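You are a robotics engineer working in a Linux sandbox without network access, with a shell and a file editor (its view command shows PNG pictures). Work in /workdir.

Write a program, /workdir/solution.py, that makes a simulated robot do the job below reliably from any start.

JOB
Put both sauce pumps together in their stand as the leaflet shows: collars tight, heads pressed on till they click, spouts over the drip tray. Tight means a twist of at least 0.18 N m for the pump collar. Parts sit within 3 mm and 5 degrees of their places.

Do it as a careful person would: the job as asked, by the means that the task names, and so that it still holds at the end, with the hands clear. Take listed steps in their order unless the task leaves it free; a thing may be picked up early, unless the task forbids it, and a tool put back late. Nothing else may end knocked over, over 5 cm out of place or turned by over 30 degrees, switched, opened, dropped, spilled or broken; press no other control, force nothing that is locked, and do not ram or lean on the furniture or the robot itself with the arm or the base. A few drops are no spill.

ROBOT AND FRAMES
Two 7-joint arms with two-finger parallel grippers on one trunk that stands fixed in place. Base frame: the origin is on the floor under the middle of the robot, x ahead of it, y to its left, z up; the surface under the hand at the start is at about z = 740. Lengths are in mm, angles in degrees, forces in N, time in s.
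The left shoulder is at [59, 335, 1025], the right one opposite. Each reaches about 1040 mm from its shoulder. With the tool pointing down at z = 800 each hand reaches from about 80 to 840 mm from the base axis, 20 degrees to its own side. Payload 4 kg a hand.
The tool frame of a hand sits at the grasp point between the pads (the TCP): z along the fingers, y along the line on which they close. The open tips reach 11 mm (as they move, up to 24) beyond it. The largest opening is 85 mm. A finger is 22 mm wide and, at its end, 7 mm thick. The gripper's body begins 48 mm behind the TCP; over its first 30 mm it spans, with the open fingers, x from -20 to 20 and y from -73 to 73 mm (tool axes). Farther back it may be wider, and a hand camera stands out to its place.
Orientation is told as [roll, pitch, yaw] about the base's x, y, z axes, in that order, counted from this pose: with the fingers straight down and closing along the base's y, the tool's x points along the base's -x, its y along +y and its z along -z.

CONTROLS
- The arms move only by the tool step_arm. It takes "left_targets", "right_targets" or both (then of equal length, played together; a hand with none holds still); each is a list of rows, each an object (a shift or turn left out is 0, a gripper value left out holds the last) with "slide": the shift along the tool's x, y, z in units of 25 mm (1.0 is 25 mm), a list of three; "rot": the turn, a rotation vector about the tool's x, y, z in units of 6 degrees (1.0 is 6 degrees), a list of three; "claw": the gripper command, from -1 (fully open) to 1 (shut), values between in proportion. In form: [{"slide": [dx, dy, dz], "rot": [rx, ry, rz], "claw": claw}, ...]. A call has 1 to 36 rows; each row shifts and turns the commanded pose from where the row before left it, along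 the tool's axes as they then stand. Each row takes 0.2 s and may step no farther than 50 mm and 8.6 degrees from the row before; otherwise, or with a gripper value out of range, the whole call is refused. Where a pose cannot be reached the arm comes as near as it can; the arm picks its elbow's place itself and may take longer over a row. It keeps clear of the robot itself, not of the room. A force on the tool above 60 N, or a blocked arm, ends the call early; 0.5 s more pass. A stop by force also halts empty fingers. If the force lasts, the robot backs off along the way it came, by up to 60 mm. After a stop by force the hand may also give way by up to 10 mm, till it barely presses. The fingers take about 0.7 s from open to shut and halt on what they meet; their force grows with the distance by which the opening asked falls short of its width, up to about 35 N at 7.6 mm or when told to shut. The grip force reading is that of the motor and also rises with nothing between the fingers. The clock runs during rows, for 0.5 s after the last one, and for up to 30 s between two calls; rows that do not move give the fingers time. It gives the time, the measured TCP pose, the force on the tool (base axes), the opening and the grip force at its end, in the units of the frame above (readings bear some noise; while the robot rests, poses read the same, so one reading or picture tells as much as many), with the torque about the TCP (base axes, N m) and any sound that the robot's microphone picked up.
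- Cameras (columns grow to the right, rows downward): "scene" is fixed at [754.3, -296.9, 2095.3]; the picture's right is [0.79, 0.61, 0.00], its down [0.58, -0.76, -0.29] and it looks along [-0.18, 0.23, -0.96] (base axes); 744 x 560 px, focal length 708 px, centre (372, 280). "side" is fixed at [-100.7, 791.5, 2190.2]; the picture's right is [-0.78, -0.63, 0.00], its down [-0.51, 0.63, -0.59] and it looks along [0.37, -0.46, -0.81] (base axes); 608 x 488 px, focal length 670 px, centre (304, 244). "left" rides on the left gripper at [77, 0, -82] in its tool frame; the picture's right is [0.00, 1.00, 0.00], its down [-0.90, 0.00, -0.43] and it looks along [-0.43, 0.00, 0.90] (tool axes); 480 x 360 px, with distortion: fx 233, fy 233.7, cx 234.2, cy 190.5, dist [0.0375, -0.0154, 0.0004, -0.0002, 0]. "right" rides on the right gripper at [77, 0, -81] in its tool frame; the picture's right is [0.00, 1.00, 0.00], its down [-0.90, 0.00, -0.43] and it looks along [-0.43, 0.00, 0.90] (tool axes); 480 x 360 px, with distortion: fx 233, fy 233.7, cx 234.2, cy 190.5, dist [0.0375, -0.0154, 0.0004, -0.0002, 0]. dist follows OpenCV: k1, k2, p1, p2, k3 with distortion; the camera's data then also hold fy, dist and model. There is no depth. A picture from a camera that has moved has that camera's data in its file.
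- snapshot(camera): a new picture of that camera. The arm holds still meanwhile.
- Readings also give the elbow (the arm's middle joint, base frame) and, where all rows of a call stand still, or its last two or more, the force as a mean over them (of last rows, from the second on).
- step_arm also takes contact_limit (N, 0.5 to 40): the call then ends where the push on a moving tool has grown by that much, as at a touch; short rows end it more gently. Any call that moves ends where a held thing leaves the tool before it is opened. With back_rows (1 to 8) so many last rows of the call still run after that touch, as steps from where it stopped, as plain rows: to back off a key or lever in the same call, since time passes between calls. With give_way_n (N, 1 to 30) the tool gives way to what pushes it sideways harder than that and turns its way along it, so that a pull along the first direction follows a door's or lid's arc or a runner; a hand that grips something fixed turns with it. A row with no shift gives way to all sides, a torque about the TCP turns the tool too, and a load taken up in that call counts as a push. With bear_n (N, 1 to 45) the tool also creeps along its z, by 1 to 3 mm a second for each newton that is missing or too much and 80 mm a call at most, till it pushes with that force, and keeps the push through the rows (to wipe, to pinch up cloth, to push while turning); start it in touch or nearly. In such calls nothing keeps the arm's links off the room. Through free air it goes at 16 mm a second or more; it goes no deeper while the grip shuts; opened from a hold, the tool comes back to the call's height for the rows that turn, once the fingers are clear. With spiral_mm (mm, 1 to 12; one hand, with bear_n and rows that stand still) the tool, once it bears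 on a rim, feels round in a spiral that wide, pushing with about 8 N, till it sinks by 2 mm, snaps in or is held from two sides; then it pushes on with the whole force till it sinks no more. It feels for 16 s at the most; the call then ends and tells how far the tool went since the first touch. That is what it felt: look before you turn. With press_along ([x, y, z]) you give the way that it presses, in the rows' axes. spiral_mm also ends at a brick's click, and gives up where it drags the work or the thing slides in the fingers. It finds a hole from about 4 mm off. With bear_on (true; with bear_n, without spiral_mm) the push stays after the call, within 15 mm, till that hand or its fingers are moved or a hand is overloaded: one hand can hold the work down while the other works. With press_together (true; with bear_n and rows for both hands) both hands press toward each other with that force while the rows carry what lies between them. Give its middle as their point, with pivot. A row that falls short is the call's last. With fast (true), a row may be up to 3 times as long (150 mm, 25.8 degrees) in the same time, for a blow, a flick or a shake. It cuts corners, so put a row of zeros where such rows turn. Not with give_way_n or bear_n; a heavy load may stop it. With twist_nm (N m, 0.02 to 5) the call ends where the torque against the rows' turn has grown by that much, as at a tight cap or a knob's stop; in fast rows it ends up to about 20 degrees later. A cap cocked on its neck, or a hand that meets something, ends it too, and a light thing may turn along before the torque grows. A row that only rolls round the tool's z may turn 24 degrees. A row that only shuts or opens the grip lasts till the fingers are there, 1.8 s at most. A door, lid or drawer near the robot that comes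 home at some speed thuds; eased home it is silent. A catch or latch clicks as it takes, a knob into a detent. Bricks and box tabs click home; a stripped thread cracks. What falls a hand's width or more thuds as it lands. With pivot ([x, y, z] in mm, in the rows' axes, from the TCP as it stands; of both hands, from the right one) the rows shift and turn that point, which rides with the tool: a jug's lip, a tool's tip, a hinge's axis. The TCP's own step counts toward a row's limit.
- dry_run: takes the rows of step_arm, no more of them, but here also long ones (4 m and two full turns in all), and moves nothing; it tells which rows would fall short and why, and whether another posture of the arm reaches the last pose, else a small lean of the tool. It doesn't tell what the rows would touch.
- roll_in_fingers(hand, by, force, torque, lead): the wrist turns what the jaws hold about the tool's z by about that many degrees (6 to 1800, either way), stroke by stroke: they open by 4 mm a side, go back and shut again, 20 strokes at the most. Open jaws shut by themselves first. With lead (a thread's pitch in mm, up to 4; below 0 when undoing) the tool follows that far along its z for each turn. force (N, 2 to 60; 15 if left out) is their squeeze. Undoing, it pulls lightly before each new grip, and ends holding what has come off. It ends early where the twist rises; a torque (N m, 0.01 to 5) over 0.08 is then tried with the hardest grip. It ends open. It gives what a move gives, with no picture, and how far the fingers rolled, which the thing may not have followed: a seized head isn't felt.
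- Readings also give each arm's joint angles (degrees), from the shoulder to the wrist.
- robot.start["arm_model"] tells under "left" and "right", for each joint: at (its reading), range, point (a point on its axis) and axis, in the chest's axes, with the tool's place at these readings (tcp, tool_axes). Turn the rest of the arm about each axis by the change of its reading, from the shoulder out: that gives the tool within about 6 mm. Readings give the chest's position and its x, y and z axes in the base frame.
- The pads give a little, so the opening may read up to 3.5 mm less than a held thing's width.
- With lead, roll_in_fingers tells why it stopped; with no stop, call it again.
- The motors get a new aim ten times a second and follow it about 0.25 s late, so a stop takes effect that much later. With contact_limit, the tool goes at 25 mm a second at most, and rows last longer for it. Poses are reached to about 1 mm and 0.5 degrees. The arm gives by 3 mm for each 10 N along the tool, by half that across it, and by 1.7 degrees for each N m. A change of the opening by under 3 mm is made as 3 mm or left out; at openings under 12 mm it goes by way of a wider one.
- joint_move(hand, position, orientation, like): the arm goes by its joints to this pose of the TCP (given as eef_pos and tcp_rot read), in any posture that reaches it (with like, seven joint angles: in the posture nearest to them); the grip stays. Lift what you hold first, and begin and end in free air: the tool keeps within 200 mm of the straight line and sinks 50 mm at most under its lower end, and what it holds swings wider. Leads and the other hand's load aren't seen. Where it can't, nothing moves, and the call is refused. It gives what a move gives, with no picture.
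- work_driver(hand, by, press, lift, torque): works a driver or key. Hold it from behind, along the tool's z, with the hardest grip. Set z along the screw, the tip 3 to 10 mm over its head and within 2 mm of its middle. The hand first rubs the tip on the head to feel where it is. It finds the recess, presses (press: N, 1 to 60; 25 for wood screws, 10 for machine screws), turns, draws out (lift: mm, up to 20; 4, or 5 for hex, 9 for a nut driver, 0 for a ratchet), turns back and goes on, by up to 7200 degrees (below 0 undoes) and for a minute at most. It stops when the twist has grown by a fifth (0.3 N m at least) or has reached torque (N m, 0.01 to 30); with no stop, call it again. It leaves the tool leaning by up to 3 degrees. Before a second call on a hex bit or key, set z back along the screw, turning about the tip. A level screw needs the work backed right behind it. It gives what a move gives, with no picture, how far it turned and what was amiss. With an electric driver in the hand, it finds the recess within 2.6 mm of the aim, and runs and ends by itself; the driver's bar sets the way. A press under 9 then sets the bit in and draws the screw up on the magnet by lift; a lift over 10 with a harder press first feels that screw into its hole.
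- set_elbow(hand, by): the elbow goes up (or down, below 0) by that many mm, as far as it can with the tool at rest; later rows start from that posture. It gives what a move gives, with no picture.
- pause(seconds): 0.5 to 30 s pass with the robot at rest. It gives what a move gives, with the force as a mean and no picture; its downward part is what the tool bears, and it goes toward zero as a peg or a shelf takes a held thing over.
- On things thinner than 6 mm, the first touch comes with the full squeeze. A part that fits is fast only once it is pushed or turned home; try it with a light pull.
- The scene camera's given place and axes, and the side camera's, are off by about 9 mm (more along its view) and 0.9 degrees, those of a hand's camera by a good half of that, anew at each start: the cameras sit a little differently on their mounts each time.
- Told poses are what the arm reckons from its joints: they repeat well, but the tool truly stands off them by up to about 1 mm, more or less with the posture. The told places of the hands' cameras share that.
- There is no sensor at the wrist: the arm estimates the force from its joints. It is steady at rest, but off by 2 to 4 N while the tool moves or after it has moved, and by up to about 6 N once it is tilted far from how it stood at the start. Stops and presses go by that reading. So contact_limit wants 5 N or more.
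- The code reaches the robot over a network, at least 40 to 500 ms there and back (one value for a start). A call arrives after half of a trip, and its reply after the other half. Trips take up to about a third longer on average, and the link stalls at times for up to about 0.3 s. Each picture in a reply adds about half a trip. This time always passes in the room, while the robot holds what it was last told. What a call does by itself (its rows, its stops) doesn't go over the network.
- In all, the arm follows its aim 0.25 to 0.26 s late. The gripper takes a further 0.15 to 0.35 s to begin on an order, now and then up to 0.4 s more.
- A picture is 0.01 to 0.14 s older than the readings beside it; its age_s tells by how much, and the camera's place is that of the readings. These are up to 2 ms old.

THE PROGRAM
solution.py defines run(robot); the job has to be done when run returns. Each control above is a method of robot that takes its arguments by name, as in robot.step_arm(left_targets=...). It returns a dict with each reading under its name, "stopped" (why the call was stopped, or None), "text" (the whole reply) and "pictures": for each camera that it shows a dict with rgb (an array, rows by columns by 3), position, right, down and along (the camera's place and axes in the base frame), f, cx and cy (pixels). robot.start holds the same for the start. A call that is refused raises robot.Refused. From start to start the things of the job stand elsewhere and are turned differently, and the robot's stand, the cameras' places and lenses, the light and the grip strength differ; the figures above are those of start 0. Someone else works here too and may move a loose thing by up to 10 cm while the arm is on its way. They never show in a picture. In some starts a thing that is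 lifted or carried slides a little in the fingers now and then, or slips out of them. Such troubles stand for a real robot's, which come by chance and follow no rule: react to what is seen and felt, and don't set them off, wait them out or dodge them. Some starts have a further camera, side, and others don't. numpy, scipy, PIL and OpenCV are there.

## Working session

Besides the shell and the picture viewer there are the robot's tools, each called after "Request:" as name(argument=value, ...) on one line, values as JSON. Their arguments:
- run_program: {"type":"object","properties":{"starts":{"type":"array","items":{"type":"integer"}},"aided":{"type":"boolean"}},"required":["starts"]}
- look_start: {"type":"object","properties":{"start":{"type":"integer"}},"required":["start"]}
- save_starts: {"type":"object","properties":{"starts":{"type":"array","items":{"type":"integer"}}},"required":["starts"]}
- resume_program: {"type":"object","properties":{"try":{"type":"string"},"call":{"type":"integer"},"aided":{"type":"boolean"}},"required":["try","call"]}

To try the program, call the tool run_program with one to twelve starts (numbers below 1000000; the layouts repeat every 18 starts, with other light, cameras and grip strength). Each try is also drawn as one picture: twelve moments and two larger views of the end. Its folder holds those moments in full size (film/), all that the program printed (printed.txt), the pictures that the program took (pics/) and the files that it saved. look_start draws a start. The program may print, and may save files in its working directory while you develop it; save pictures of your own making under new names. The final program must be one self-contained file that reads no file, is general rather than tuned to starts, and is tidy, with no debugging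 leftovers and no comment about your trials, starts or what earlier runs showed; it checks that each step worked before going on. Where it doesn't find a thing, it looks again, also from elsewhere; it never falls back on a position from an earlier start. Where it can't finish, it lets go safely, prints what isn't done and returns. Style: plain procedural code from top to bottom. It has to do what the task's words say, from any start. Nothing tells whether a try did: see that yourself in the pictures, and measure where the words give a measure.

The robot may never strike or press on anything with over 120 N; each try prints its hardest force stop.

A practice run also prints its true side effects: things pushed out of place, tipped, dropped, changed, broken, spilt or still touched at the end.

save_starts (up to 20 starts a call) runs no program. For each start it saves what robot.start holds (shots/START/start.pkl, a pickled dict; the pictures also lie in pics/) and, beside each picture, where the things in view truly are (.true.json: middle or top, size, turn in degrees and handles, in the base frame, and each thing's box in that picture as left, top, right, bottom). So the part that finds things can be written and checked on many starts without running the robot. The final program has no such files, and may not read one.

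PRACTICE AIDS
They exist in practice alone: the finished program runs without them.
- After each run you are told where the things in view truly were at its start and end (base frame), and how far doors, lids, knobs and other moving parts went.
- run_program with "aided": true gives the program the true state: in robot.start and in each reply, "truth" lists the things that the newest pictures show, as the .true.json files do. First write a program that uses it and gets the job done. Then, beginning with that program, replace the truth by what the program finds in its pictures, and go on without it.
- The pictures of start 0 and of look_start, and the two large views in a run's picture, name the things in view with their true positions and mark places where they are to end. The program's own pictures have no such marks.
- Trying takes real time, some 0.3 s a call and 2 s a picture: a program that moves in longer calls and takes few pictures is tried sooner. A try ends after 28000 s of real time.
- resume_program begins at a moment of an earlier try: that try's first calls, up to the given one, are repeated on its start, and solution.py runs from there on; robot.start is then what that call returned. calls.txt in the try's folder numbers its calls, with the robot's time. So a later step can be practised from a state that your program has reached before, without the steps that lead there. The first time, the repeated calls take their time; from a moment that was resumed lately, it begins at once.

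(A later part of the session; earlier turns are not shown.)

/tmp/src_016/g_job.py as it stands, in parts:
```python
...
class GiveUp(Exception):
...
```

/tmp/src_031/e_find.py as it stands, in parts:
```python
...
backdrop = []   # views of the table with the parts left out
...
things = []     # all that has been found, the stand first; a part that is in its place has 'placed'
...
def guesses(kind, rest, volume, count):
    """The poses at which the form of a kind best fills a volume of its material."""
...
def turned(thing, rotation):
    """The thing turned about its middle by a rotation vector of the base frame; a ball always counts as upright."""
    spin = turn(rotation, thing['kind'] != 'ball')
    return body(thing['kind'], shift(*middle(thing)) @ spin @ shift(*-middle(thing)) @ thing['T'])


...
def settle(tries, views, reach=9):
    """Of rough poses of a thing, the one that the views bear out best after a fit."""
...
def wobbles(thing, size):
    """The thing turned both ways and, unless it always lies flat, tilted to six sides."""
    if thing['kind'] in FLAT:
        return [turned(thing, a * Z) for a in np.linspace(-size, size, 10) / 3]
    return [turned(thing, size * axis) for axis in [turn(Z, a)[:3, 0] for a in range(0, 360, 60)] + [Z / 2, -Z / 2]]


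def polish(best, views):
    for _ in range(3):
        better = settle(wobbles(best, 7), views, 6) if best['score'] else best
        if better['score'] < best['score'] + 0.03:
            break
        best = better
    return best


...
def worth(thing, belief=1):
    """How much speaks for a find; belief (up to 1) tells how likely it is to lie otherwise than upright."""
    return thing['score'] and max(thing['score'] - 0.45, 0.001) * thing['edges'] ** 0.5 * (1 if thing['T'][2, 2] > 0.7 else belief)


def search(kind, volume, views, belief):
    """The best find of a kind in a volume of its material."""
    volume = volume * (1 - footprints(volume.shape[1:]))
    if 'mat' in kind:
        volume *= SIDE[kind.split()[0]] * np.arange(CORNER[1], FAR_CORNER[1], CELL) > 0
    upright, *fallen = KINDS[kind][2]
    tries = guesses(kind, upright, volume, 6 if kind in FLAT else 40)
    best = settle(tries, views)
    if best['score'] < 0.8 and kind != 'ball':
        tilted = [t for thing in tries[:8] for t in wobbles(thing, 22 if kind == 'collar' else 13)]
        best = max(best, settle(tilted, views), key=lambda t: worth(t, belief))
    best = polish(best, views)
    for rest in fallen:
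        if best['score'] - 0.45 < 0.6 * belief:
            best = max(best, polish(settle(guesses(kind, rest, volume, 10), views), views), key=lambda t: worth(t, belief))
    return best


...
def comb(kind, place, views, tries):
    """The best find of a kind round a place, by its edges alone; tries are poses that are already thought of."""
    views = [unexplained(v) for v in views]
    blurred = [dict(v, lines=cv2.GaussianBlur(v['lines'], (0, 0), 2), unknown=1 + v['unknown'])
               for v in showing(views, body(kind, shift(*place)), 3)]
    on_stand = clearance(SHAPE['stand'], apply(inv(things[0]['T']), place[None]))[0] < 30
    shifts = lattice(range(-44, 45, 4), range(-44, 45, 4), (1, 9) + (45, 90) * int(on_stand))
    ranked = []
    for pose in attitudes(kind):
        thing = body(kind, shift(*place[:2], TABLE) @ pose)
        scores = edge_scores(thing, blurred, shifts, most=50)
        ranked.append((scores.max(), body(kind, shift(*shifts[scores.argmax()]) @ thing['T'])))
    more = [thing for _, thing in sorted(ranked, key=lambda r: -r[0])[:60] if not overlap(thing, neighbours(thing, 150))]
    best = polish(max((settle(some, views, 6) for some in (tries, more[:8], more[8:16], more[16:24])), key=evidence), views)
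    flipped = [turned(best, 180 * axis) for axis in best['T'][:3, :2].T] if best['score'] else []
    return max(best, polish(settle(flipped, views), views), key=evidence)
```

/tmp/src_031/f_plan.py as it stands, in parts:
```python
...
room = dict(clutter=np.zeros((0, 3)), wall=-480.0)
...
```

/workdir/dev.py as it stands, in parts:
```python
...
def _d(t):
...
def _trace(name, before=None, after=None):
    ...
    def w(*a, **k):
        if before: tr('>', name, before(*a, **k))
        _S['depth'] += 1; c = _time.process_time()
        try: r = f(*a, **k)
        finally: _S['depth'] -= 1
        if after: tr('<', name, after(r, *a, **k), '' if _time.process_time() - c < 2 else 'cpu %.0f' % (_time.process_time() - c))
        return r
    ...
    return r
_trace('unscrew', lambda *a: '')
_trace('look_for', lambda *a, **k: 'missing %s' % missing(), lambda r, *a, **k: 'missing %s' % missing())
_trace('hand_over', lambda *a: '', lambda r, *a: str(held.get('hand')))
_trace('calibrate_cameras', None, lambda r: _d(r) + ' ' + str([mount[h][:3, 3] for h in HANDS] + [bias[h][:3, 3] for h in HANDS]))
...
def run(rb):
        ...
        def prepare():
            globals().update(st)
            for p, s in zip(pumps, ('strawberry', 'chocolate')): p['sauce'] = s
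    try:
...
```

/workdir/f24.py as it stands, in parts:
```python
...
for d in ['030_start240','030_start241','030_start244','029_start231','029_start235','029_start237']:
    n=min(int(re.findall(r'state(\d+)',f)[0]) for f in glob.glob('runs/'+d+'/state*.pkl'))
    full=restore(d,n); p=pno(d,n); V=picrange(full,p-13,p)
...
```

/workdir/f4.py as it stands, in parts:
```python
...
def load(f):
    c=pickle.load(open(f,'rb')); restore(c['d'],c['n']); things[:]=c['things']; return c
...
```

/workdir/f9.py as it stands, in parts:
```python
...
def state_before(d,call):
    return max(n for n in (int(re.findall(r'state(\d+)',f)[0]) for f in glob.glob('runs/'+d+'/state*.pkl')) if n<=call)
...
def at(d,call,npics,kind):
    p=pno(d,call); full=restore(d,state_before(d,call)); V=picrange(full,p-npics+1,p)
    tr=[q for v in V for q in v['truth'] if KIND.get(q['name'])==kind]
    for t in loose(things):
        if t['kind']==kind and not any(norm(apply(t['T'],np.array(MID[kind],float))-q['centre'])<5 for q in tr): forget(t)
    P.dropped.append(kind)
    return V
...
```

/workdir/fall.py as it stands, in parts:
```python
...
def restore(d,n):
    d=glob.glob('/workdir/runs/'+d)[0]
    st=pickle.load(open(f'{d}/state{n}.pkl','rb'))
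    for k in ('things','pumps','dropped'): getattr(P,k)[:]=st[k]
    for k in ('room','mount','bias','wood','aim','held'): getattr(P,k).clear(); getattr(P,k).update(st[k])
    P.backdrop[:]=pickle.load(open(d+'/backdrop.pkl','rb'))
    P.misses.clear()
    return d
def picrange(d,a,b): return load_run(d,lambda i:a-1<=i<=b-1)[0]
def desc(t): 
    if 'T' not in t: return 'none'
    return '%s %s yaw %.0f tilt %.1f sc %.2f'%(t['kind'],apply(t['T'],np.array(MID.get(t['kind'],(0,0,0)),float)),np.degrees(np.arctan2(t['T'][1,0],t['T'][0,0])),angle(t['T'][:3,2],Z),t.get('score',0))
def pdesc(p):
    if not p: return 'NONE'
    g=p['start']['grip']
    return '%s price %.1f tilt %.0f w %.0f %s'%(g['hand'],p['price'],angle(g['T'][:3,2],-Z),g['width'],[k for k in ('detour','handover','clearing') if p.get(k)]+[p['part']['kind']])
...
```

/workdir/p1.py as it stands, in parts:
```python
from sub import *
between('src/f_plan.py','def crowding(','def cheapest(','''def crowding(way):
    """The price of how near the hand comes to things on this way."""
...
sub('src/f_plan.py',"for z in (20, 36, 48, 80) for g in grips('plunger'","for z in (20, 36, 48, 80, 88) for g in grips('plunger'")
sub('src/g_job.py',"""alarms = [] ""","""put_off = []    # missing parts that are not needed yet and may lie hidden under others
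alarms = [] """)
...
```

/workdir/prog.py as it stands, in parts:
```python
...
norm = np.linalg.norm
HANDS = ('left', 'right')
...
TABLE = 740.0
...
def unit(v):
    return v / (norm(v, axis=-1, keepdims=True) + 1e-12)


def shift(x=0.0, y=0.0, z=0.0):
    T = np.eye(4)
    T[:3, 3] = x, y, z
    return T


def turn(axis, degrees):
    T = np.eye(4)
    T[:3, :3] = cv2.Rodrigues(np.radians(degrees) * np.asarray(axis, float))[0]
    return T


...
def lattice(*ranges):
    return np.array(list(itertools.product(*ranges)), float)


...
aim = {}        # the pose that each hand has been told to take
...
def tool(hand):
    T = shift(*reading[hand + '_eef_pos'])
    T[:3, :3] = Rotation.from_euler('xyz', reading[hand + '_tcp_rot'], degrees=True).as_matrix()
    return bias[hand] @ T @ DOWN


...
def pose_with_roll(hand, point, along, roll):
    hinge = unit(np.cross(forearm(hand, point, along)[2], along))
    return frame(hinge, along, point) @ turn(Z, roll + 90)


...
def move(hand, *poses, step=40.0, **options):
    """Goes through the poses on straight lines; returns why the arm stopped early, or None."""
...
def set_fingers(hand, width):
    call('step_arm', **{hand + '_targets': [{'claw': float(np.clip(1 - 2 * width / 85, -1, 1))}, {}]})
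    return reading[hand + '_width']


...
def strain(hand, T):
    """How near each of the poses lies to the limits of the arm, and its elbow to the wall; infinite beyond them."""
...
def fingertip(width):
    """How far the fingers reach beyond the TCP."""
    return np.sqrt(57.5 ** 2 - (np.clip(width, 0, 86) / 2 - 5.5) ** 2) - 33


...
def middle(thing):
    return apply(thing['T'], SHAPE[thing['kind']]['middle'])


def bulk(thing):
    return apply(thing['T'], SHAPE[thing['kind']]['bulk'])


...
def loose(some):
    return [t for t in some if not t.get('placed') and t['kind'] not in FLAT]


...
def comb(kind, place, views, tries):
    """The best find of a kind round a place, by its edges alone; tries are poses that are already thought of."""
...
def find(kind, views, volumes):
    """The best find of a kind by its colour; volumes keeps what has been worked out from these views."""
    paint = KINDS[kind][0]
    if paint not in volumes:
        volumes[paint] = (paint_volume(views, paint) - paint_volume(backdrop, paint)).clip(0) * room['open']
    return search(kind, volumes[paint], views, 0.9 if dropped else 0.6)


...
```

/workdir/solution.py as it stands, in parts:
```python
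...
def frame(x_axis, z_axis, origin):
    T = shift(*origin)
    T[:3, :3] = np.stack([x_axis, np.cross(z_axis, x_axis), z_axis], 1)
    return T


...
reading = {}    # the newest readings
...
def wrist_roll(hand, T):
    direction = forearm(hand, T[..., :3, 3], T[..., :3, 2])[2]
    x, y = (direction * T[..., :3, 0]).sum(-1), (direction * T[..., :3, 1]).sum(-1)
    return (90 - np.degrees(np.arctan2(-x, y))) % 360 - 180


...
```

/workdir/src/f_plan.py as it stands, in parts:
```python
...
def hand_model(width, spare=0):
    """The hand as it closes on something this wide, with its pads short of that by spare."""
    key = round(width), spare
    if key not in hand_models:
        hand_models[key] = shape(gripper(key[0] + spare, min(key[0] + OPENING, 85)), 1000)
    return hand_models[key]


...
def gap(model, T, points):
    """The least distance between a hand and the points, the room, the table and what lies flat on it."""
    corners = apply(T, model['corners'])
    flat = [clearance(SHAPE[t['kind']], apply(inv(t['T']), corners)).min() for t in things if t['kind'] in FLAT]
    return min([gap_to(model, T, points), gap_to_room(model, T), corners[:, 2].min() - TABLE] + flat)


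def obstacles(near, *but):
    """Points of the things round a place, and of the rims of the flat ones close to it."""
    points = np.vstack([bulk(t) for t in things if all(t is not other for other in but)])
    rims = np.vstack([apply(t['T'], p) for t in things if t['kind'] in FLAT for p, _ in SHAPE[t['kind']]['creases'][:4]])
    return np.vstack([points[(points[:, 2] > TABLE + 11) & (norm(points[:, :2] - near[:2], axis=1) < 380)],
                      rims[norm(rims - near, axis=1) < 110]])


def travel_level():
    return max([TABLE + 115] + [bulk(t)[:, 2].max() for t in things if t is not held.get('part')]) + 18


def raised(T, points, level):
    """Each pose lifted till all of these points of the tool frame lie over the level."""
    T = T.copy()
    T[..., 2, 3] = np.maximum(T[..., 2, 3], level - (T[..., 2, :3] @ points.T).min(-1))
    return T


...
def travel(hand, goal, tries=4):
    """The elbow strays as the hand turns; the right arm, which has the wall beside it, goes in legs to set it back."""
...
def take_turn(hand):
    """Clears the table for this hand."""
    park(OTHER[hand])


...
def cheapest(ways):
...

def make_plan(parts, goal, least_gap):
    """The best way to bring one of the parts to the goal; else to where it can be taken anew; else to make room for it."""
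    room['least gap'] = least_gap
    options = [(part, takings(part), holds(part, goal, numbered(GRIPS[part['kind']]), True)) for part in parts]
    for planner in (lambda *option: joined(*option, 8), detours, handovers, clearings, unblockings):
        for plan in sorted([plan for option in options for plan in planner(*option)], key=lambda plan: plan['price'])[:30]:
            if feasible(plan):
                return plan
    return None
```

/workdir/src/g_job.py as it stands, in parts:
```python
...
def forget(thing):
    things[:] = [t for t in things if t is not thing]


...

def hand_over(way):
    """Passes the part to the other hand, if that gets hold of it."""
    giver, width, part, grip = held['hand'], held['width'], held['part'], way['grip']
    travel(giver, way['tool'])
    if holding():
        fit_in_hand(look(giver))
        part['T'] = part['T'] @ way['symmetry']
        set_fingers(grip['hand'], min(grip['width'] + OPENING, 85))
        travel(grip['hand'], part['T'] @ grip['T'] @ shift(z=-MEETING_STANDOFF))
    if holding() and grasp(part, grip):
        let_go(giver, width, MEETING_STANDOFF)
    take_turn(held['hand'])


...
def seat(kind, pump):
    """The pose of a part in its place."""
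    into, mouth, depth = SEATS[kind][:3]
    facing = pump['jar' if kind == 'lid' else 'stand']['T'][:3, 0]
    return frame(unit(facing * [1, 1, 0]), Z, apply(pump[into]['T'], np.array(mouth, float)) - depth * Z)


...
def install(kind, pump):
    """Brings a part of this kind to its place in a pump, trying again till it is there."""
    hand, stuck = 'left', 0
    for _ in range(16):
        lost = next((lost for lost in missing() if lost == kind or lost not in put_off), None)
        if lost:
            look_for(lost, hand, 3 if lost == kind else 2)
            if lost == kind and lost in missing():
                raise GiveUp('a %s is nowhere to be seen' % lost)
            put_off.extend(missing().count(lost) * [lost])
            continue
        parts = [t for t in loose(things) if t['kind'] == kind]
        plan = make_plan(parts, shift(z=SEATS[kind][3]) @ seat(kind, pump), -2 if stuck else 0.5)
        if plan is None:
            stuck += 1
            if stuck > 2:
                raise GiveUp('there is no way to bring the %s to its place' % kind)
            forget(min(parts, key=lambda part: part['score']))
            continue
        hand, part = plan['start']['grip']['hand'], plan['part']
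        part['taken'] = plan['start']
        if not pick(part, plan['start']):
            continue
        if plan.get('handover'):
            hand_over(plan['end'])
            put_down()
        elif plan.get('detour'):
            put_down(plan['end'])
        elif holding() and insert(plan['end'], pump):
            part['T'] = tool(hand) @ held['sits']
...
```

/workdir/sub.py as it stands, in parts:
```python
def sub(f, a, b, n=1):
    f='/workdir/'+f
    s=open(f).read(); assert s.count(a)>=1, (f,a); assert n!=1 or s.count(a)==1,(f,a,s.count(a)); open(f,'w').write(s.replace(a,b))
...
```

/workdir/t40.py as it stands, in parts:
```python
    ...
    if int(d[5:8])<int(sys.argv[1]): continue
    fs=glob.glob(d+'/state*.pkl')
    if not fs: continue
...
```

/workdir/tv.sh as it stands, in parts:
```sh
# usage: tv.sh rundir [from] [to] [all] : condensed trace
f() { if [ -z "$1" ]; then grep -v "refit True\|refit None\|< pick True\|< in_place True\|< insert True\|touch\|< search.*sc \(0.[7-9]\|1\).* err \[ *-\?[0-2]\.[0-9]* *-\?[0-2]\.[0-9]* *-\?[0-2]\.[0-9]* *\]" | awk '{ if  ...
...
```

View /workdir/v/a.png

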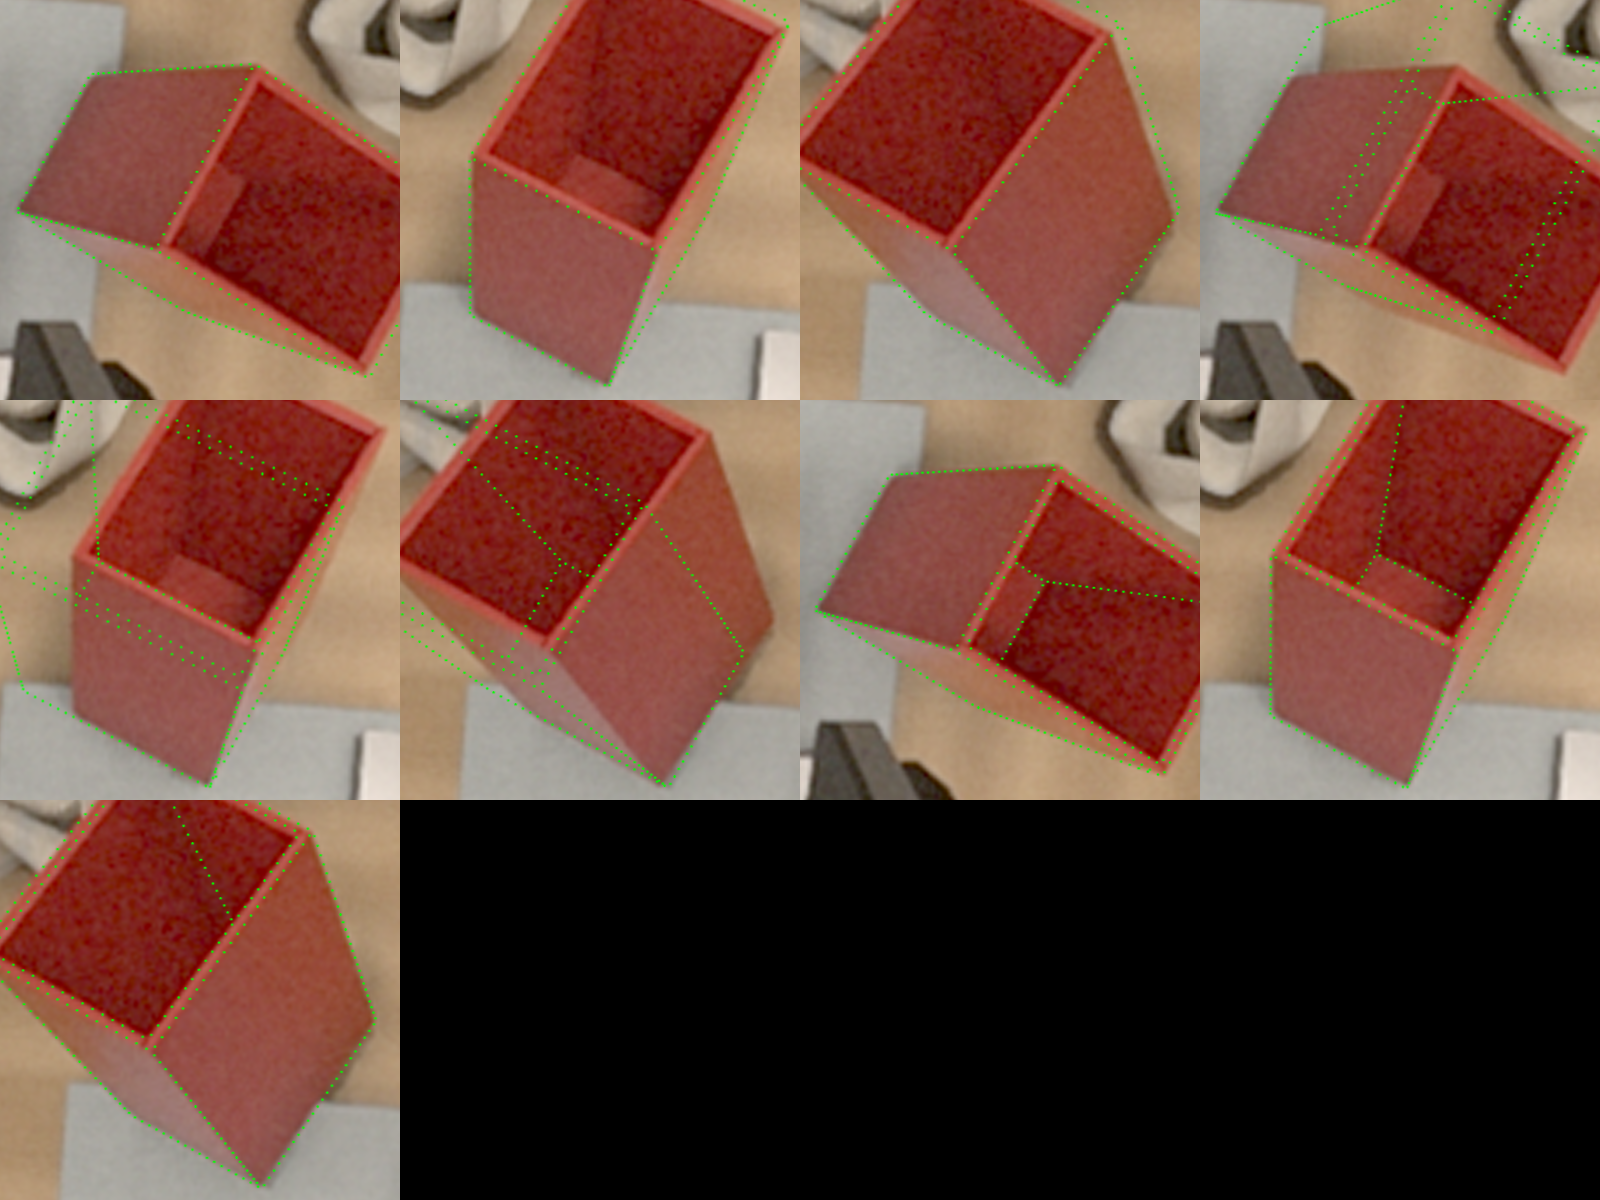

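```bash
cd /workdir && cat f33.py; python f33.py 2>&1 | tail -50
```

```text
import glob,re,collections
C=collections.Counter(); N=0
for d in sorted(glob.glob('runs/0[1-9]*')):
    if int(d[5:8])<14: continue
    try: L=open(d+'/trace.txt',errors='ignore').read().split('\n')
    except: continue
    if not any('calibrate_cameras' in l for l in L) or any('FORCED' in l for l in L): continue
    N+=1; kind=None; ev=[]
    for l in L:
        if '== install' in l: kind=l.split()[-1]
        if 'left the tool' in l:
            m=re.search(r"\] (\[[^\]]*\]) F",l); ev.append((kind,m.group(1) if m else '')); C[kind]+=1
    ok='Both pumps' in open(d+'/printed.txt',errors='ignore').read()
    if ev or not ok: print(d[5:],ok,ev)
print(N,C)
014_start3 False []
015_start100 False []
015_start101 False []
015_start102 False []
015_start103 False [('barrel', '[521.0, -328.4, 963.9]')]
015_start104 False []
015_start105 False []
015_start106 False [('lid', '[572.5, -254.3, 907.7]')]
015_start107 False []
015_start109 False [('lid', '[510.7, -112.1, 909.8]'), ('barrel', '[448.1, -60.1, 813.5]')]
016_start100 False []
016_start101 False []
016_start103 False [('lid', '[538.4, -183.6, 908.9]')]
016_start105 False []
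016_start106 False [('head', '[358.7, 30.0, 946.7]'), ('head', '[406.1, 142.7, 947.2]')]
016_start107 False []
016_start109 False [('lid', '[518.1, -179.8, 906.7]'), ('plunger', '[433.2, -241.9, 875.6]')]
017_start112 True [('tray', '[542.6, 5.6, 938.3]')]
017_start113 True [('lid', '[575.5, -205.6, 814.4]'), ('tray', '[289.4, -314.5, 808.5]')]
022_start122 False [('barrel', '[557.5, 110.5, 978.0]')]
022_start124 False [('head', '[471.9, -405.8, 961.9]')]
027_start219 False []
029_start232 False [('jar', '[593.0, 209.8, 954.0]')]
030_start247 False [('barrel', '[524.4, -93.8, 977.0]')]
031_start250 True [('lid', '[512.9, 110.3, 814.7]')]
031_start252 True [('jar', '[589.7, 94.7, 948.3]')]
031_start255 True [('jar', '[517.7, -11.1, 948.3]'), ('lid', '[590.2, 178.9, 908.1]')]
031_start257 True [('head', '[412.3, 187.1, 962.9]')]
033_start270 True [('head', '[545.8, -151.5, 946.8]'), ('head', '[468.5, 230.3, 972.6]')]
033_start274 False [('lid', '[407.2, 375.7, 909.0]'), ('head', '[544.8, -327.9, 961.5]')]
72 Counter({'lid': 8, 'head': 7, 'barrel': 4, 'jar': 3, 'tray': 2, 'plunger': 1})
```

```bash
cd /workdir && cp -r src /tmp/src_033 && cat res.py sub.py && python - <<'E'
from sub import *
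sub('src/e_find.py','''def polish(best, views):''','''def lookalikes(thing):
    """The thing turned over in the ways that leave its outline much the same."""
    x, y = thing['T'][:3, :2].T
    return [turned(thing, rotation) for rotation in [180 * x, 180 * y] + [90 * x, -90 * x] * ('jar' in thing['kind'])]


def polish(best, views):''')
sub('src/e_find.py','''    best = settle(tries, views)
    if best['score'] < 0.8 and kind != 'ball':
        tilted = [t for thing in tries[:8] for t in wobbles(thing, 22 if kind == 'collar' else 13)]
        best = max(best, settle(tilted, views), key=lambda t: worth(t, belief))
    best = polish(best, views)
    for rest in fallen:
        if best['score'] - 0.45 < 0.6 * belief:
            best = max(best, polish(settle(guesses(kind, rest, volume, 10), views), views), key=lambda t: worth(t, belief))
    return best
''','''    best = polish(settle(tries, views), views)

    def better(others):
        return max(best, polish(settle(others, views), views), key=lambda t: worth(t, belief))

    if best['score'] < 0.8 and kind != 'ball':
        best = better([t for thing in tries[:8] for t in wobbles(thing, 22 if kind == 'collar' else 13)])
    for rest in fallen:
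        if best['score'] - 0.45 < 0.6 * belief:
            best = better(guesses(kind, rest, volume, 10))
    return better(lookalikes(best)) if best['score'] and best['T'][2, 2] < 0.7 else best
''')
sub('src/e_find.py','''    flipped = [turned(best, 180 * axis) for axis in best['T'][:3, :2].T] if best['score'] else []
    return max(best, polish(settle(flipped, views), views), key=evidence)''','''    return max(best, polish(settle(lookalikes(best), views), views), key=evidence) if best['score'] else best''')
E
cat > f44.py <<'E'
from f9 import *
d='033_start270'; full=restore(d,state_before(d,63)); V=picrange(full,10,23)
things[:]=things[:3]; P.backdrop[:]=[]
t=find('strawberry jar',V,{}); print(desc(t),t['edges'])
E
python f44.py; ./par.sh t10.py
```

```text
# res.py kind index run...: writes resume.json for the index-th install of kind in these runs
import sys,json,glob,re
kind,idx=sys.argv[1],int(sys.argv[2]); out=[]
for r in sys.argv[3:]:
    d=glob.glob('/workdir/runs/'+r)[0]
    l=[x.split() for x in open(d+'/trace.txt',errors='ignore') if '== install' in x and kind in x][idx]
    out.append([d,int(l[0]),float(l[2])]); print(d,l[0],l[2])
json.dump(out,open('/workdir/resume.json','w'))
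def sub(f, a, b, n=1):
    f='/workdir/'+f
    s=open(f).read(); assert s.count(a)>=1, (f,a); assert n!=1 or s.count(a)==1,(f,a,s.count(a)); open(f,'w').write(s.replace(a,b))
def between(f, a, b, new):
    f='/workdir/'+f
    s=open(f).read(); i=s.index(a); j=s.index(b,i+1) if b else len(s); open(f,'w').write(s[:i]+new+s[j:])
strawberry jar [722.58 271.58 786.39] yaw 61 tilt 10.4 sc 0.94 987
36  lef68 rig61 str84 cho70 tra75 lid92 lid82 hea87 hea85 col87 col87 bar80 bar74 plu75 plu62 bal97 bal92   30
37  lef49 rig74 str84 cho79 tra84 lid98 lid98 hea101 hea98 col106 col105 bar85 bar91 plu80 plu73 bal113 bal109   25
38  lef74 rig72 str90 cho85 tra78 lid101 lid97 hea99 hea96 col103 col99 bar92 bar88 plu79 plu77 bal113 bal110   25
39  lef77 rig78 str91 cho86 tra73 lid97 lid96 hea104 hea98 col108 col105 bar89 bar88 plu81 plu75 bal114 bal104   25
40  lef80 rig77 str88 cho85 tra78 lid98 lid97 hea106 hea102 col106 col102 bar94 bar83 plu80 plu74 bal117 bal110   25
41  lef83 rig70 str94 cho84 tra86 lid100 lid92 hea96 hea95 col108 col104 bar87 bar86 plu87 plu80 bal114 bal109   19
42  lef78 rig76 str90 cho82 tra82 lid100 lid94 hea104 hea98 col107 col97 bar89 bar89 plu80 plu81 bal120 bal102   20
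43  lef77 rig74 str90 cho73 tra79 lid104 lid93 hea99 hea96 col103 col96 bar86 bar85 plu78 plu76 bal108 bal93   26
44  lef79 rig81 str84 cho68 tra75 lid95 lid94 hea93 hea94 col106 col96 bar88 bar81 plu69 plu67 bal105 bal103   28
45  lef76 rig76 str82 cho76 tra79 lid96 lid91 hea99 hea98 col103 col90 bar85 bar84 plu77 plu69 bal116 bal97   25
46  lef72 rig79 str85 cho87 tra81 lid100 lid97 hea101 hea93 col109 col97 bar87 bar84 plu78 plu77 bal114 bal112   23
47  lef76 rig74 str92 cho82 tra80 lid101 lid97 hea104 hea91 col109 col103 bar95 bar92 plu85 plu79 bal112 bal111   22
48  lef84 rig77 str95 cho76 tra83 lid101 lid78 hea92 hea92 col110 col105 bar92 bar86 plu82 plu76 bal116 bal107   27
49  lef73 rig77 str85 cho83 tra83 lid92 lid88 hea86 hea83 col101 col87 bar80 bar78 plu74 plu64 bal102 bal99   28
50  lef69 rig82 str91 cho83 tra80 lid102 lid96 hea101 hea99 col107 col100 bar98 bar90 plu83 plu76 bal108 bal106   23
51  lef76 rig79 str90 cho75 tra76 lid95 lid86 hea95 hea91 col105 col94 bar88 bar84 plu77 plu71 bal111 bal94   28
52  lef80 rig72 str87 cho85 tra80 lid99 lid95 hea99 hea86 col106 col103 bar88 bar81 plu79 plu77 bal109 bal88   23
53  lef72 rig70 str87 cho87 tra75 lid97 lid93 hea101 hea90 col106 col89 bar91 bar81 plu74 plu74 bal109 bal100   29
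```

```bash
cd /workdir && python - <<'E'
from sub import *
sub('src/f_plan.py','''def make_plan(parts, goal, least_gap):''','''def dragging(part):
    """The best way to drag a part into the open under the shut fingertips: the hand and its poses at the start and the end."""
    points, model = bulk(part), hand_model(0)
    top = min(points[points[:, 2] > points[:, 2].max() - 1.5], key=lambda point: norm(point - middle(part)))
    near = obstacles(top, part)
    standing = cKDTree(np.vstack([near, room['clutter']])[:, :2])

    def freedom(offset):
        moved = points[:, :2] + offset[:2]
        spaces = np.min([standing.query(moved)[0], moved[:, 0] - room['near'], moved[:, 1] - room['wall']], 0)
        return 0.02 * norm(middle(part) + offset - [450, 0, TABLE]) + np.exp(-spaces / 15).mean() * 40

    pull = min((turn(Z, a)[:3, 0] for a in range(0, 360, 15)), key=lambda d: sum(freedom(far * d) for far in (10, 20, 35)))
    ways = []
    for hand, (x, y, roll) in itertools.product(HANDS, lattice(*[(-0.6, -0.3, 0, 0.3, 0.6)] * 2, range(-120, 121, 20))):
        along = unit(np.array([x, y, -1]))
        T = pose_with_roll(hand, top - 5 * pull - fingertip(0) * along, along, roll)
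        close = np.array([T, shift(*34 * pull) @ T])
        clear = raised(close, model['corners'], travel_level())
        cost = strain(hand, np.vstack([close, clear])).max() + 6 * np.hypot(x, y) - 2 * abs(T[:3, 0] @ pull)
        ways.append(dict(strain=cost, hand=hand, model=model, points=near, close=close, clear=clear))
    return cheapest(sorted(ways, key=lambda way: way['strain']))


def make_plan(parts, goal, least_gap):''')
sub('src/g_job.py','''def hand_over(way):''','''def drag_out(part):
    """Drags a part that no grip reaches away from what it lies against, if there is a way."""
    way = dragging(part)
    if way['price'] < np.inf:
        hand, (start, end) = way['hand'], way['close']
        take_turn(hand)
        set_fingers(hand, 0)
        travel(hand, shift(z=20) @ start)
        if move(hand, shift(z=-4) @ start, step=10, contact_limit=6):
            pressed = shift(z=aim[hand][2, 3] - start[2, 3] - 1.5)
            move(hand, pressed @ start, pressed @ end, step=6, contact_limit=20)
        move(hand, shift(z=30) @ aim[hand], step=10)


def hand_over(way):''')
sub('src/g_job.py','''            stuck += 1
            if stuck > 2:
                raise GiveUp('there is no way to bring the %s to its place' % kind)
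            forget(min(parts, key=lambda part: part['score']))
            continue''','''            stuck += 1
            part = min(parts, key=lambda part: part['score'])
            if stuck > 4:
                raise GiveUp('there is no way to bring the %s to its place' % kind)
            if stuck > 1:
                drag_out(part)
            forget(part)
            continue''')
sub('src/g_job.py','for _ in range(16):','for _ in range(20):')
sub('dev.py','''            globals().update(st)
''','''            globals().update(st); aim.update({h: tool(h) for h in HANDS})
''')
sub('dev.py','''_trace('unscrew', lambda *a: '')''','''_trace('unscrew', lambda *a: '')
_trace('drag_out', lambda p: _d(p))
_trace('dragging', None, lambda r, p: str((r.get('hand'), r['price'], [T[:3, 3] for T in r.get('close', [])], r.get('close', np.zeros((1, 4, 4)))[0][:3, 2])))''')
E
cat > f45.py <<'E'
from f9 import *
P.feasible=lambda plan:True
def show(part):
    for lg in (.5,-2):
        room['least gap']=lg; t=time.time(); w=dragging(part); print(desc(part)); print('  ',w['price'],time.time()-t)
        if 'close' in w: print('  ',w['hand'],w['close'][0][:3,3],w['close'][1][:3,3]-w['close'][0][:3,3],'z',w['close'][0][:3,2],'x',w['close'][0][:3,0],[round(gap(w['model'],T,w['points']),1) for T in w['close']])
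d='033_start274'; V=at(d,414,10,'head'); part=comb('head',np.array([700,-237,754.]),V,[]); things.append(part); show(part)
d='032_start260'; V=at(d,459,10,'head'); part=comb('head',np.array([555,-495,754.]),V,[]); things.append(part); show(part)
pump=[p for p in pumps if 'head' not in p][0]
print(pdesc(make_plan([part],shift(z=4.5)@seat('head',pump),.5)))
d='032_start265'; restore(d,state_before(d,512))
part=[t for t in loose(things) if t['kind']=='plunger'][0]; part['T']=shift(551.5,-166.5,752)@turn(Z,94)@turn(X,83.5)@shift(z=-51); show(part)
pump=[p for p in pumps if 'plunger' not in p][0]
for lg in (.5,-2): print(pdesc(make_plan([part],seat('plunger',pump),lg)))
E
python f45.py; ./tg.sh runs/032_start265 490 | head -20;  ./tg.sh runs/032_start260 420 470
```

```text
head [ 718.36 -237.01  751.91] yaw 59 tilt 79.5 sc 0.69
   2.6840853488539285 0.3761305809020996
   right [ 687.47 -241.85  796.21] [ -8.8  -32.84   0.  ] z [ 0.    0.29 -0.96] x [ 0.02 -0.96 -0.29] [np.float64(5.0), 25]
head [ 718.36 -237.01  751.91] yaw 59 tilt 79.5 sc 0.69
   2.6840853488539285 0.3403186798095703
   right [ 687.47 -241.85  796.21] [ -8.8  -32.84   0.  ] z [ 0.    0.29 -0.96] x [ 0.02 -0.96 -0.29] [np.float64(5.0), 25]
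head [ 570.6  -505.85  752.81] yaw 32 tilt 76.6 sc 0.89
   0.7990089866646739 0.3225538730621338
   right [ 542.87 -487.35  797.11] [ 0. 34.  0.] z [ 0.   -0.29 -0.96] x [-0.04  0.96 -0.29] [np.float64(13.8), 25]
head [ 570.6  -505.85  752.81] yaw 32 tilt 76.6 sc 0.89
   0.7990089866646739 0.31312060356140137
   right [ 542.87 -487.35  797.11] [ 0. 34.  0.] z [ 0.   -0.29 -0.96] x [-0.04  0.96 -0.29] [np.float64(13.8), 25]
right price 21.8 tilt 90 w 26 ['handover', 'head']
plunger [ 551.5 -166.5  752. ] yaw 94 tilt 83.5 sc 0.55
   0.6300319260326455 0.48251938819885254
   right [ 565.21 -176.29  789.96] [-24.04  24.04   0.  ] z [ 0.    0.29 -0.96] x [ 0.63 -0.74 -0.22] [np.float64(13.1), np.float64(9.5)]
plunger [ 551.5 -166.5  752. ] yaw 94 tilt 83.5 sc 0.55
   0.6300319260326455 0.44984936714172363
   right [ 565.21 -176.29  789.96] [-24.04  24.04   0.  ] z [ 0.    0.29 -0.96] x [ 0.63 -0.74 -0.22] [np.float64(13.1), np.float64(9.5)]
NONE
right price 23.0 tilt 75 w 12 ['detour', 'clearing', 'plunger']
 503 search plunger [ 551. -166 752] yaw 93 tilt 84 sc 0.68 | err [-1. 0 0] tyaw 93 ttilt 84
 512 comb plunger [ 551 -167 752] yaw 95 tilt 82 sc 0.53 | err [-0 -0 0] tyaw 93 ttilt 84 edges 639 at [ 552. -166 752]
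 512 make_plan NONE
 431 FORCED right [] [537, -409, 962]
 433 put_down None
 451 search head [ 570 -505 752] yaw 25 tilt 82 sc 0.81 | err [0 1 1] tyaw 29 ttilt 77
 459 comb head [ 570 -506. 752] yaw 32 tilt 76 sc 0.88 | err [0 1. 1] tyaw 29 ttilt 77 edges 655 at [ 555 -495 754]
 460 make_plan right price 19 tilt 90 w 26 HANDOVER at [ 555 -496 754] 
```

```bash
cd /workdir && python - <<'E'
from sub import *
import json,glob
sub('src/g_job.py',"-2 if stuck else 0.5)","-2 if stuck > 2 else 0.5)")
sub('src/g_job.py',"if stuck > 4:","if stuck > 5:")
def t(d,c): return float([l.split()[2] for l in open(d+'/trace.txt',errors='ignore') if l.split() and l.split()[0]==str(c)][0])
out=[]
for d,c in (('033_start274',414),('032_start265',512)):
    d='/workdir/runs/'+d; import re
    n=max(n for n in (int(re.findall(r'state(\d+)',f)[0]) for f in glob.glob(d+'/state*.pkl')) if n<=c)
    out.append([d,n,t(d,c)])
print(out); json.dump(out,open('resume.json','w'))
E
./build.sh; sed -n 412,417p runs/033_start274/calls.txt | cut -c1-100; sed -n 510,514p runs/032_start265/calls.txt | cut -c1-100
```

```text
[['/workdir/runs/033_start274', 375, 857.0], ['/workdir/runs/032_start265', 432, 1006.6]]
412 852.4 s snapshot
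413 857.0 s step_arm
414 857.1 s snapshot
415 865.2 s step_arm
416 869.6 s step_arm
417 869.7 s snapshot
510 995.8 s step_arm
511 996.0 s snapshot
512 1000.5 s step_arm
513 1000.7 s snapshot
514 1005.3 s step_arm
```

```bash
cd /workdir && grep -n "100[5-9]\.[0-9] s" runs/032_start265/calls.txt
```

```text
514:514 1005.3 s step_arm
515:515 1006.6 s set_elbow
516:516 1006.7 s snapshot
```

Request:
resume_program(try="033_start274", call=414, aided=true)

```text
start 274: the program ran to its end; ended at 1267 s after 181 calls; force stops 0; side effects: none; picture: runs/034_start274/film.png
truly, at the start (base frame, mm): pump stand middle [375.0, 2.0, 762.0], turned 164.0 degrees; strawberry jar middle [546.0, 329.0, 789.0], turned -54.0 degrees; jar lid middle [416.0, 402.0, 752.0], turned -124.0 degrees; pump barrel middle [408.0, 212.0, 796.0], turned -152.0 degrees; valve ball middle [519.0, 165.0, 757.0], turned -161.0 degrees; pump plunger middle [352.0, 219.0, 801.0], turned 161.0 degrees; chocolate jar middle [513.0, -385.0, 784.0], turned -180.0 degrees; jar lid middle [555.0, -195.0, 762.0], turned -90.0 degrees; pump barrel middle [431.0, -367.0, 786.0], turned -76.0 degrees; valve ball middle [421.0, -309.0, 757.0], turned 31.0 degrees; pump plunger middle [499.0, -254.0, 801.0], turned 169.0 degrees; drip tray middle [328.0, -220.0, 759.0], turned 20.0 degrees; pump collar middle [592.0, 189.0, 763.0], turned -90.0 degrees; pump head middle [279.0, 201.0, 760.0], turned -31.0 degrees; pump collar middle [367.0, -329.0, 763.0], turned -99.0 degrees; pump head middle [586.0, -420.0, 753.0], turned -2.0 degrees
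truly, at the end (base frame, mm): pump stand middle [375.0, 2.0, 762.0], turned 164.0 degrees; strawberry jar middle [411.0, -47.0, 787.0], turned 163.0 degrees; jar lid middle [318.0, -20.0, 832.0], turned 162.0 degrees; pump barrel middle [411.0, -47.0, 806.0], turned 166.0 degrees; valve ball middle [411.0, -47.0, 770.0], turned -162.0 degrees; pump plunger middle [411.0, -47.0, 842.0], turned 134.0 degrees; chocolate jar middle [318.0, -20.0, 787.0], turned 163.0 degrees; jar lid middle [411.0, -47.0, 832.0], turned 163.0 degrees; pump barrel middle [318.0, -21.0, 806.0], turned -37.0 degrees; valve ball middle [318.0, -21.0, 770.0], turned 48.0 degrees; pump plunger middle [318.0, -21.0, 842.0], turned -165.0 degrees; drip tray middle [328.0, -220.0, 759.0], turned 20.0 degrees; pump collar middle [411.0, -47.0, 846.0], turned -122.0 degrees; pump head middle [420.0, -12.0, 895.0], turned 166.0 degrees; pump collar middle [318.0, -20.0, 846.0], turned -72.0 degrees; pump head middle [719.0, -240.0, 753.0], turned 65.0 degrees
Stopped: there is no way to bring the head to its place. Not in place: head of the chocolate pump, drip tray.
 | real 206 cpu 83 calls 182
```

```bash
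cd /workdir && ./tv.sh runs/034_start274 0 9999 all | grep -v "refit" | head -60
```

```text
 375 p0 857.1 == install head
 376 p0 857.1 < make_plan right price 2.1 tilt 0 w 34 at [ 585.4 -401.3 755.3] 
 379 p1 862.8 < pick False w 52.8 46.9 
 379 p1 862.8 > look_for missing ['head']
 396 p8 890.2 < search head [ 718.5 -237. 752.9] yaw 60 tilt 80.7 sc 0.66 | err [-0.5 1. -0.1] tyaw 65.0 ttilt 79 cpu 6
 404 p11 914.1 < comb head [ 718.2 -236.9 752.6] yaw 55 tilt 79.6 sc 0.70 | err [-0.8 1.1 -0.4] tyaw 65.0 ttilt 79 edges 667 at [ 700.9 -237.5 754.6] cpu 4
 404 p11 914.1 < look_for missing [] cpu 12
 404 p11 914.1 < make_plan NONE 
 404 p11 914.1 > look_for missing ['head']
 421 p18 947.7 < search head [ 718.4 -236.7 753.2] yaw 63 tilt 80.5 sc 0.65 | err [-0.6 1.3 0.2] tyaw 65.0 ttilt 79 cpu 6
 429 p21 971.5 < comb head [ 718.3 -236.8 752.1] yaw 59 tilt 79.8 sc 0.67 | err [-0.7 1.2 -0.9] tyaw 65.0 ttilt 79 edges 661 at [ 700.8 -237.2 754.7] cpu 5
 429 p21 971.5 < look_for missing [] cpu 13
 429 p21 971.5 < make_plan NONE 
 429 p21 971.5 > drag_out head [ 718.3 -236.8 752.1] yaw 59 tilt 79.8 sc 0.67 | err [-0.7 1.2 -0.9] tyaw 65.0 ttilt 79
 429 p21 971.5 < dragging ('right', (2.79366671302133), [array([ 687.3, -241.7, 796.3]), array([ 678.5, -274.6, 796.3])], array([ 0. , 0.3, -1. ])) 
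 432 p21 983.4 ! step_arm right {'contact_limit': 6} row 4 (right hand): touch [] [687.8, -241.4, 799.3] F [0.6, -0.3, 2.8] w 0.0
 434 p21 989.3 > look_for missing ['head']
 453 p28 1020.1 < search head [ 718.5 -238. 752.8] yaw 69 tilt 77.3 sc 0.66 | err [-0.5 1. -0.2] tyaw 69.0 ttilt 78 cpu 5
 461 p31 1042.6 < comb head [ 718.2 -238. 752.2] yaw 64 tilt 78.3 sc 0.73 | err [-0.8 1. -0.8] tyaw 69.0 ttilt 78 edges 653 at [ 700.9 -238.2 754.4] cpu 4
 461 p31 1042.6 < look_for missing [] cpu 10
 461 p31 1042.6 < make_plan NONE 
 461 p31 1042.6 > drag_out head [ 718.2 -238. 752.2] yaw 64 tilt 78.3 sc 0.73 | err [-0.8 1. -0.8] tyaw 69.0 ttilt 78
 461 p31 1042.6 < dragging ('right', (2.823263207091231), [array([ 687. , -241.6, 796.1]), array([ 678.2, -274.5, 796.1])], array([ 0. , 0.3, -1. ])) 
 464 p31 1052.9 ! step_arm right {'contact_limit': 6} row 4 (right hand): touch [] [687.2, -242.1, 798.9] F [0.9, 0.0, 2.3] w 0.0
 466 p31 1058.8 > look_for missing ['head']
 484 p38 1088.7 < search head [ 718.4 -238.6 752.7] yaw 67 tilt 78.1 sc 0.68 | err [-0.6 1.4 -0.3] tyaw 69.0 ttilt 77 cpu 4
 492 p41 1111.0 < comb head [ 718.2 -238.4 752.4] yaw 65 tilt 78.1 sc 0.73 | err [-0.8 1.6 -0.6] tyaw 69.0 ttilt 77 edges 651 at [ 700.7 -238.6 754.2] cpu 5
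 492 p41 1111.0 < look_for missing [] cpu 12
 492 p41 1111.0 < make_plan NONE 
 492 p41 1111.0 > drag_out head [ 718.2 -238.4 752.4] yaw 65 tilt 78.1 sc 0.73 | err [-0.8 1.6 -0.6] tyaw 69.0 ttilt 77
 492 p41 1111.0 < dragging ('right', (2.695837408676156), [array([ 686.8, -241.8, 796.1]), array([ 678. , -274.7, 796.1])], array([ 0. , 0.3, -1. ])) 
 495 p41 1122.9 ! step_arm right {'contact_limit': 6} row 4 (right hand): touch [] [686.8, -241.8, 798.9] F [0.8, 1.4, 5.0] w 0.0
 497 p41 1128.8 > look_for missing ['head']
 515 p48 1159.0 < search head [ 718. -238.5 752.9] yaw 62 tilt 79.9 sc 0.69 | err [-1. 1.5 -0.1] tyaw 67.0 ttilt 78 cpu 6
 524 p51 1183.8 < comb head [ 718. -238.6 752.3] yaw 63 tilt 78.7 sc 0.72 | err [-1. 1.4 -0.7] tyaw 67.0 ttilt 78 edges 656 at [ 700.4 -238.2 754.4] cpu 5
 524 p51 1183.8 < look_for missing [] cpu 13
 524 p51 1183.8 < make_plan NONE 
 524 p51 1183.8 > drag_out head [ 718. -238.6 752.3] yaw 63 tilt 78.7 sc 0.72 | err [-1. 1.4 -0.7] tyaw 67.0 ttilt 78
 524 p51 1183.8 < dragging ('right', (2.812237835759856), [array([ 686.7, -241.6, 796.1]), array([ 677.9, -274.5, 796.1])], array([ 0. , 0.3, -1. ])) 
 527 p51 1195.4 ! step_arm right {'contact_limit': 6} row 4 (right hand): touch [] [687.2, -241.8, 799.0] F [-0.6, 0.9, 4.4] w 0.0
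 529 p51 1201.3 > look_for missing ['head']
 547 p58 1231.5 < search head [ 718.2 -238.9 752.6] yaw 62 tilt 79.4 sc 0.70 | err [-0.8 1.1 -0.4] tyaw 65.0 ttilt 78 cpu 5
 555 p61 1254.7 < comb head [ 717.6 -238.9 754.5] yaw 66 tilt 78.3 sc 0.75 | err [-1.4 1.1 1.5] tyaw 65.0 ttilt 78 edges 657 at [ 700.5 -238.5 754.2] cpu 6
 555 p61 1254.7 < look_for missing [] cpu 13
 555 p61 1254.7 < make_plan NONE 
```

```bash
cd /workdir && cat src/*.py > solution.py && cat >> solution.py <<'E'

import pickle
np.set_printoptions(suppress=True, precision=1)
def truth(h):
    r = robot.snapshot(camera=h)
    return min([t for t in r['truth'] if t['name'] == 'pump head'], key=lambda t: -t['centre'][0])
def run(rb):
    global robot
    robot = rb; reading.update(rb.start)
    st = pickle.load(open('/workdir/runs/033_start274/state375.pkl', 'rb')); globals().update(st)
    aim.update({h: tool(h) for h in HANDS})
    h = 'right'; set_fingers(h, 0)
    t0 = truth(h); print(t0)
    for force, dy, lean in ((8, 0, 0.15), (16, 0, 0.15), (8, 10, 0.15), (16, 10, .15)):
        t = truth(h); d = np.array(t['centre']) - t0['centre']
        along = unit(np.array([0, lean, -1.])); top = np.array([685, -244 + dy, 774]) + d * [1, 1, 0]
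        T = frame(unit(np.cross(X, along)) * -1, along, top - fingertip(0) * along)
        if abs(wrist_roll(h, T)) > 100: T = T @ turn(Z, 180)
        travel(h, shift(z=20) @ T)
        s = move(h, shift(z=-14) @ T, step=10, contact_limit=6); print('touch', bool(s), tool(h)[:3, 3], reading[h + '_contact_force'])
        for i in range(3):
            move(h, shift(0, -8, 0) @ aim[h], step=4, bear_n=force, press_along=(-tool(h)[2, :3]).tolist())
            t = truth(h); print(force, dy, tool(h)[:3, 3], reading[h + '_contact_force'], t['centre'], t['yaw'], t['tilt'])
        move(h, shift(z=40) @ aim[h]); t = truth(h); print('after', t['centre'], t['yaw'], t['tilt'])
E
```

```text
(no output)
```

Request:
resume_program(try="033_start274", call=414, aided=true)

```text
start 274: the program ran to its end; ended at 902 s after 46 calls; force stops 1, the hardest at 60 N; side effects: none; picture: runs/035_start274/film.png
truly, at the start (base frame, mm): pump stand middle [375.0, 2.0, 762.0], turned 164.0 degrees; strawberry jar middle [546.0, 329.0, 789.0], turned -54.0 degrees; jar lid middle [416.0, 402.0, 752.0], turned -124.0 degrees; pump barrel middle [408.0, 212.0, 796.0], turned -152.0 degrees; valve ball middle [519.0, 165.0, 757.0], turned -161.0 degrees; pump plunger middle [352.0, 219.0, 801.0], turned 161.0 degrees; chocolate jar middle [513.0, -385.0, 784.0], turned -180.0 degrees; jar lid middle [555.0, -195.0, 762.0], turned -90.0 degrees; pump barrel middle [431.0, -367.0, 786.0], turned -76.0 degrees; valve ball middle [421.0, -309.0, 757.0], turned 31.0 degrees; pump plunger middle [499.0, -254.0, 801.0], turned 169.0 degrees; drip tray middle [328.0, -220.0, 759.0], turned 20.0 degrees; pump collar middle [592.0, 189.0, 763.0], turned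 -90.0 degrees; pump head middle [279.0, 201.0, 760.0], turned -31.0 degrees; pump collar middle [367.0, -329.0, 763.0], turned -99.0 degrees; pump head middle [586.0, -420.0, 753.0], turned -2.0 degrees
truly, at the end (base frame, mm): pump stand middle [375.0, 2.0, 762.0], turned 164.0 degrees; strawberry jar middle [411.0, -47.0, 787.0], turned 163.0 degrees; jar lid middle [318.0, -20.0, 832.0], turned 162.0 degrees; chocolate jar middle [318.0, -20.0, 787.0], turned 163.0 degrees; jar lid middle [411.0, -47.0, 832.0], turned 163.0 degrees; pump plunger middle [318.0, -21.0, 842.0], turned -165.0 degrees; drip tray middle [328.0, -220.0, 759.0], turned 20.0 degrees; pump collar middle [411.0, -47.0, 846.0], turned -122.0 degrees; pump head middle [420.0, -12.0, 895.0], turned 166.0 degrees; pump collar middle [318.0, -20.0, 846.0], turned -72.0 degrees; pump head middle [734.0, -265.0, 751.0], turned -89.0 degrees; pump parts board middle [440.0, -245.0, 759.0], turned -90.0 degrees; pump leaflet middle [813.0, -34.0, 873.0], turned -103.0 degrees; pump parts board middle [440.0, 245.0, 759.0], turned -90.0 degrees
{'name': 'pump head', 'centre': [719.0, -238.0, 753.0], 'size': [34.0, 106.0, 27.0], 'yaw': 65.0, 'tilt': 79, 'foot_top_z': [730.0, 775.0]}
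touch True [ 685.1 -248.1  796.9] [-0.1, -0.2, 2.5]
8 0 [ 686.6 -255.5  797. ] [0.8, 0.9, 7.1] [719.0, -241.0, 753.0] -17.0 92
8 0 [ 686.4 -264.9  796. ] [1.5, -0.1, 7.3] [719.0, -244.0, 755.0] -70.0 108
8 0 [ 685.5 -273.3  792.7] [2.1, -1.3, 5.2] [719.0, -248.0, 757.0] -81.0 123
after [721.0, -266.0, 751.0] -78.0 174
touch True [ 687.3 -275.9  793.2] [-2.6, 0.7, 3.9]
16 0 [ 688.4 -279.7  792.9] [-2.0, 3.5, 14.8] [722.0, -268.0, 755.0] -79.0 171
16 0 [ 689.2 -288.   790.6] [-0.5, 1.4, 2.0] [725.0, -266.0, 753.0] -81.0 179
16 0 [ 691.5 -293.1  790.8] [-2.4, 2.7, 15.8] [727.0, -268.0, 755.0] -81.0 169
after [727.0, -265.0, 751.0] -82.0 174
touch True [ 692.9 -264.6  793.1] [-1.0, 2.1, 3.5]
8 10 [ 693.1 -270.   793.3] [0.5, 3.3, 7.1] [727.0, -267.0, 754.0] -82.0 173
8 10 [ 693.6 -279.1  792.2] [0.8, 3.1, 7.3] [728.0, -268.0, 755.0] -83.0 171
8 10 [ 693.6 -287.3  790.8] [0.9, 3.4, 5.8] [729.0, -267.0, 756.0] -85.0 170
after [730.0, -266.0, 751.0] -87.0 174
touch True [ 695.  -266.3  793. ] [2.0, 0.3, 1.3]
16 10 [ 696.5 -270.2  794. ] [-2.7, 3.8, 15.5] [731.0, -268.0, 753.0] -87.0 170
16 10 [ 698.1 -278.   792.6] [-0.9, 4.3, 13.8] [731.0, -268.0, 753.0] -87.0 170
16 10 [ 699.4 -288.   791. ] [0.7, 2.4, 14.4] [733.0, -268.0, 755.0] -87.0 167
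after [734.0, -265.0, 751.0] -89.0 174
```

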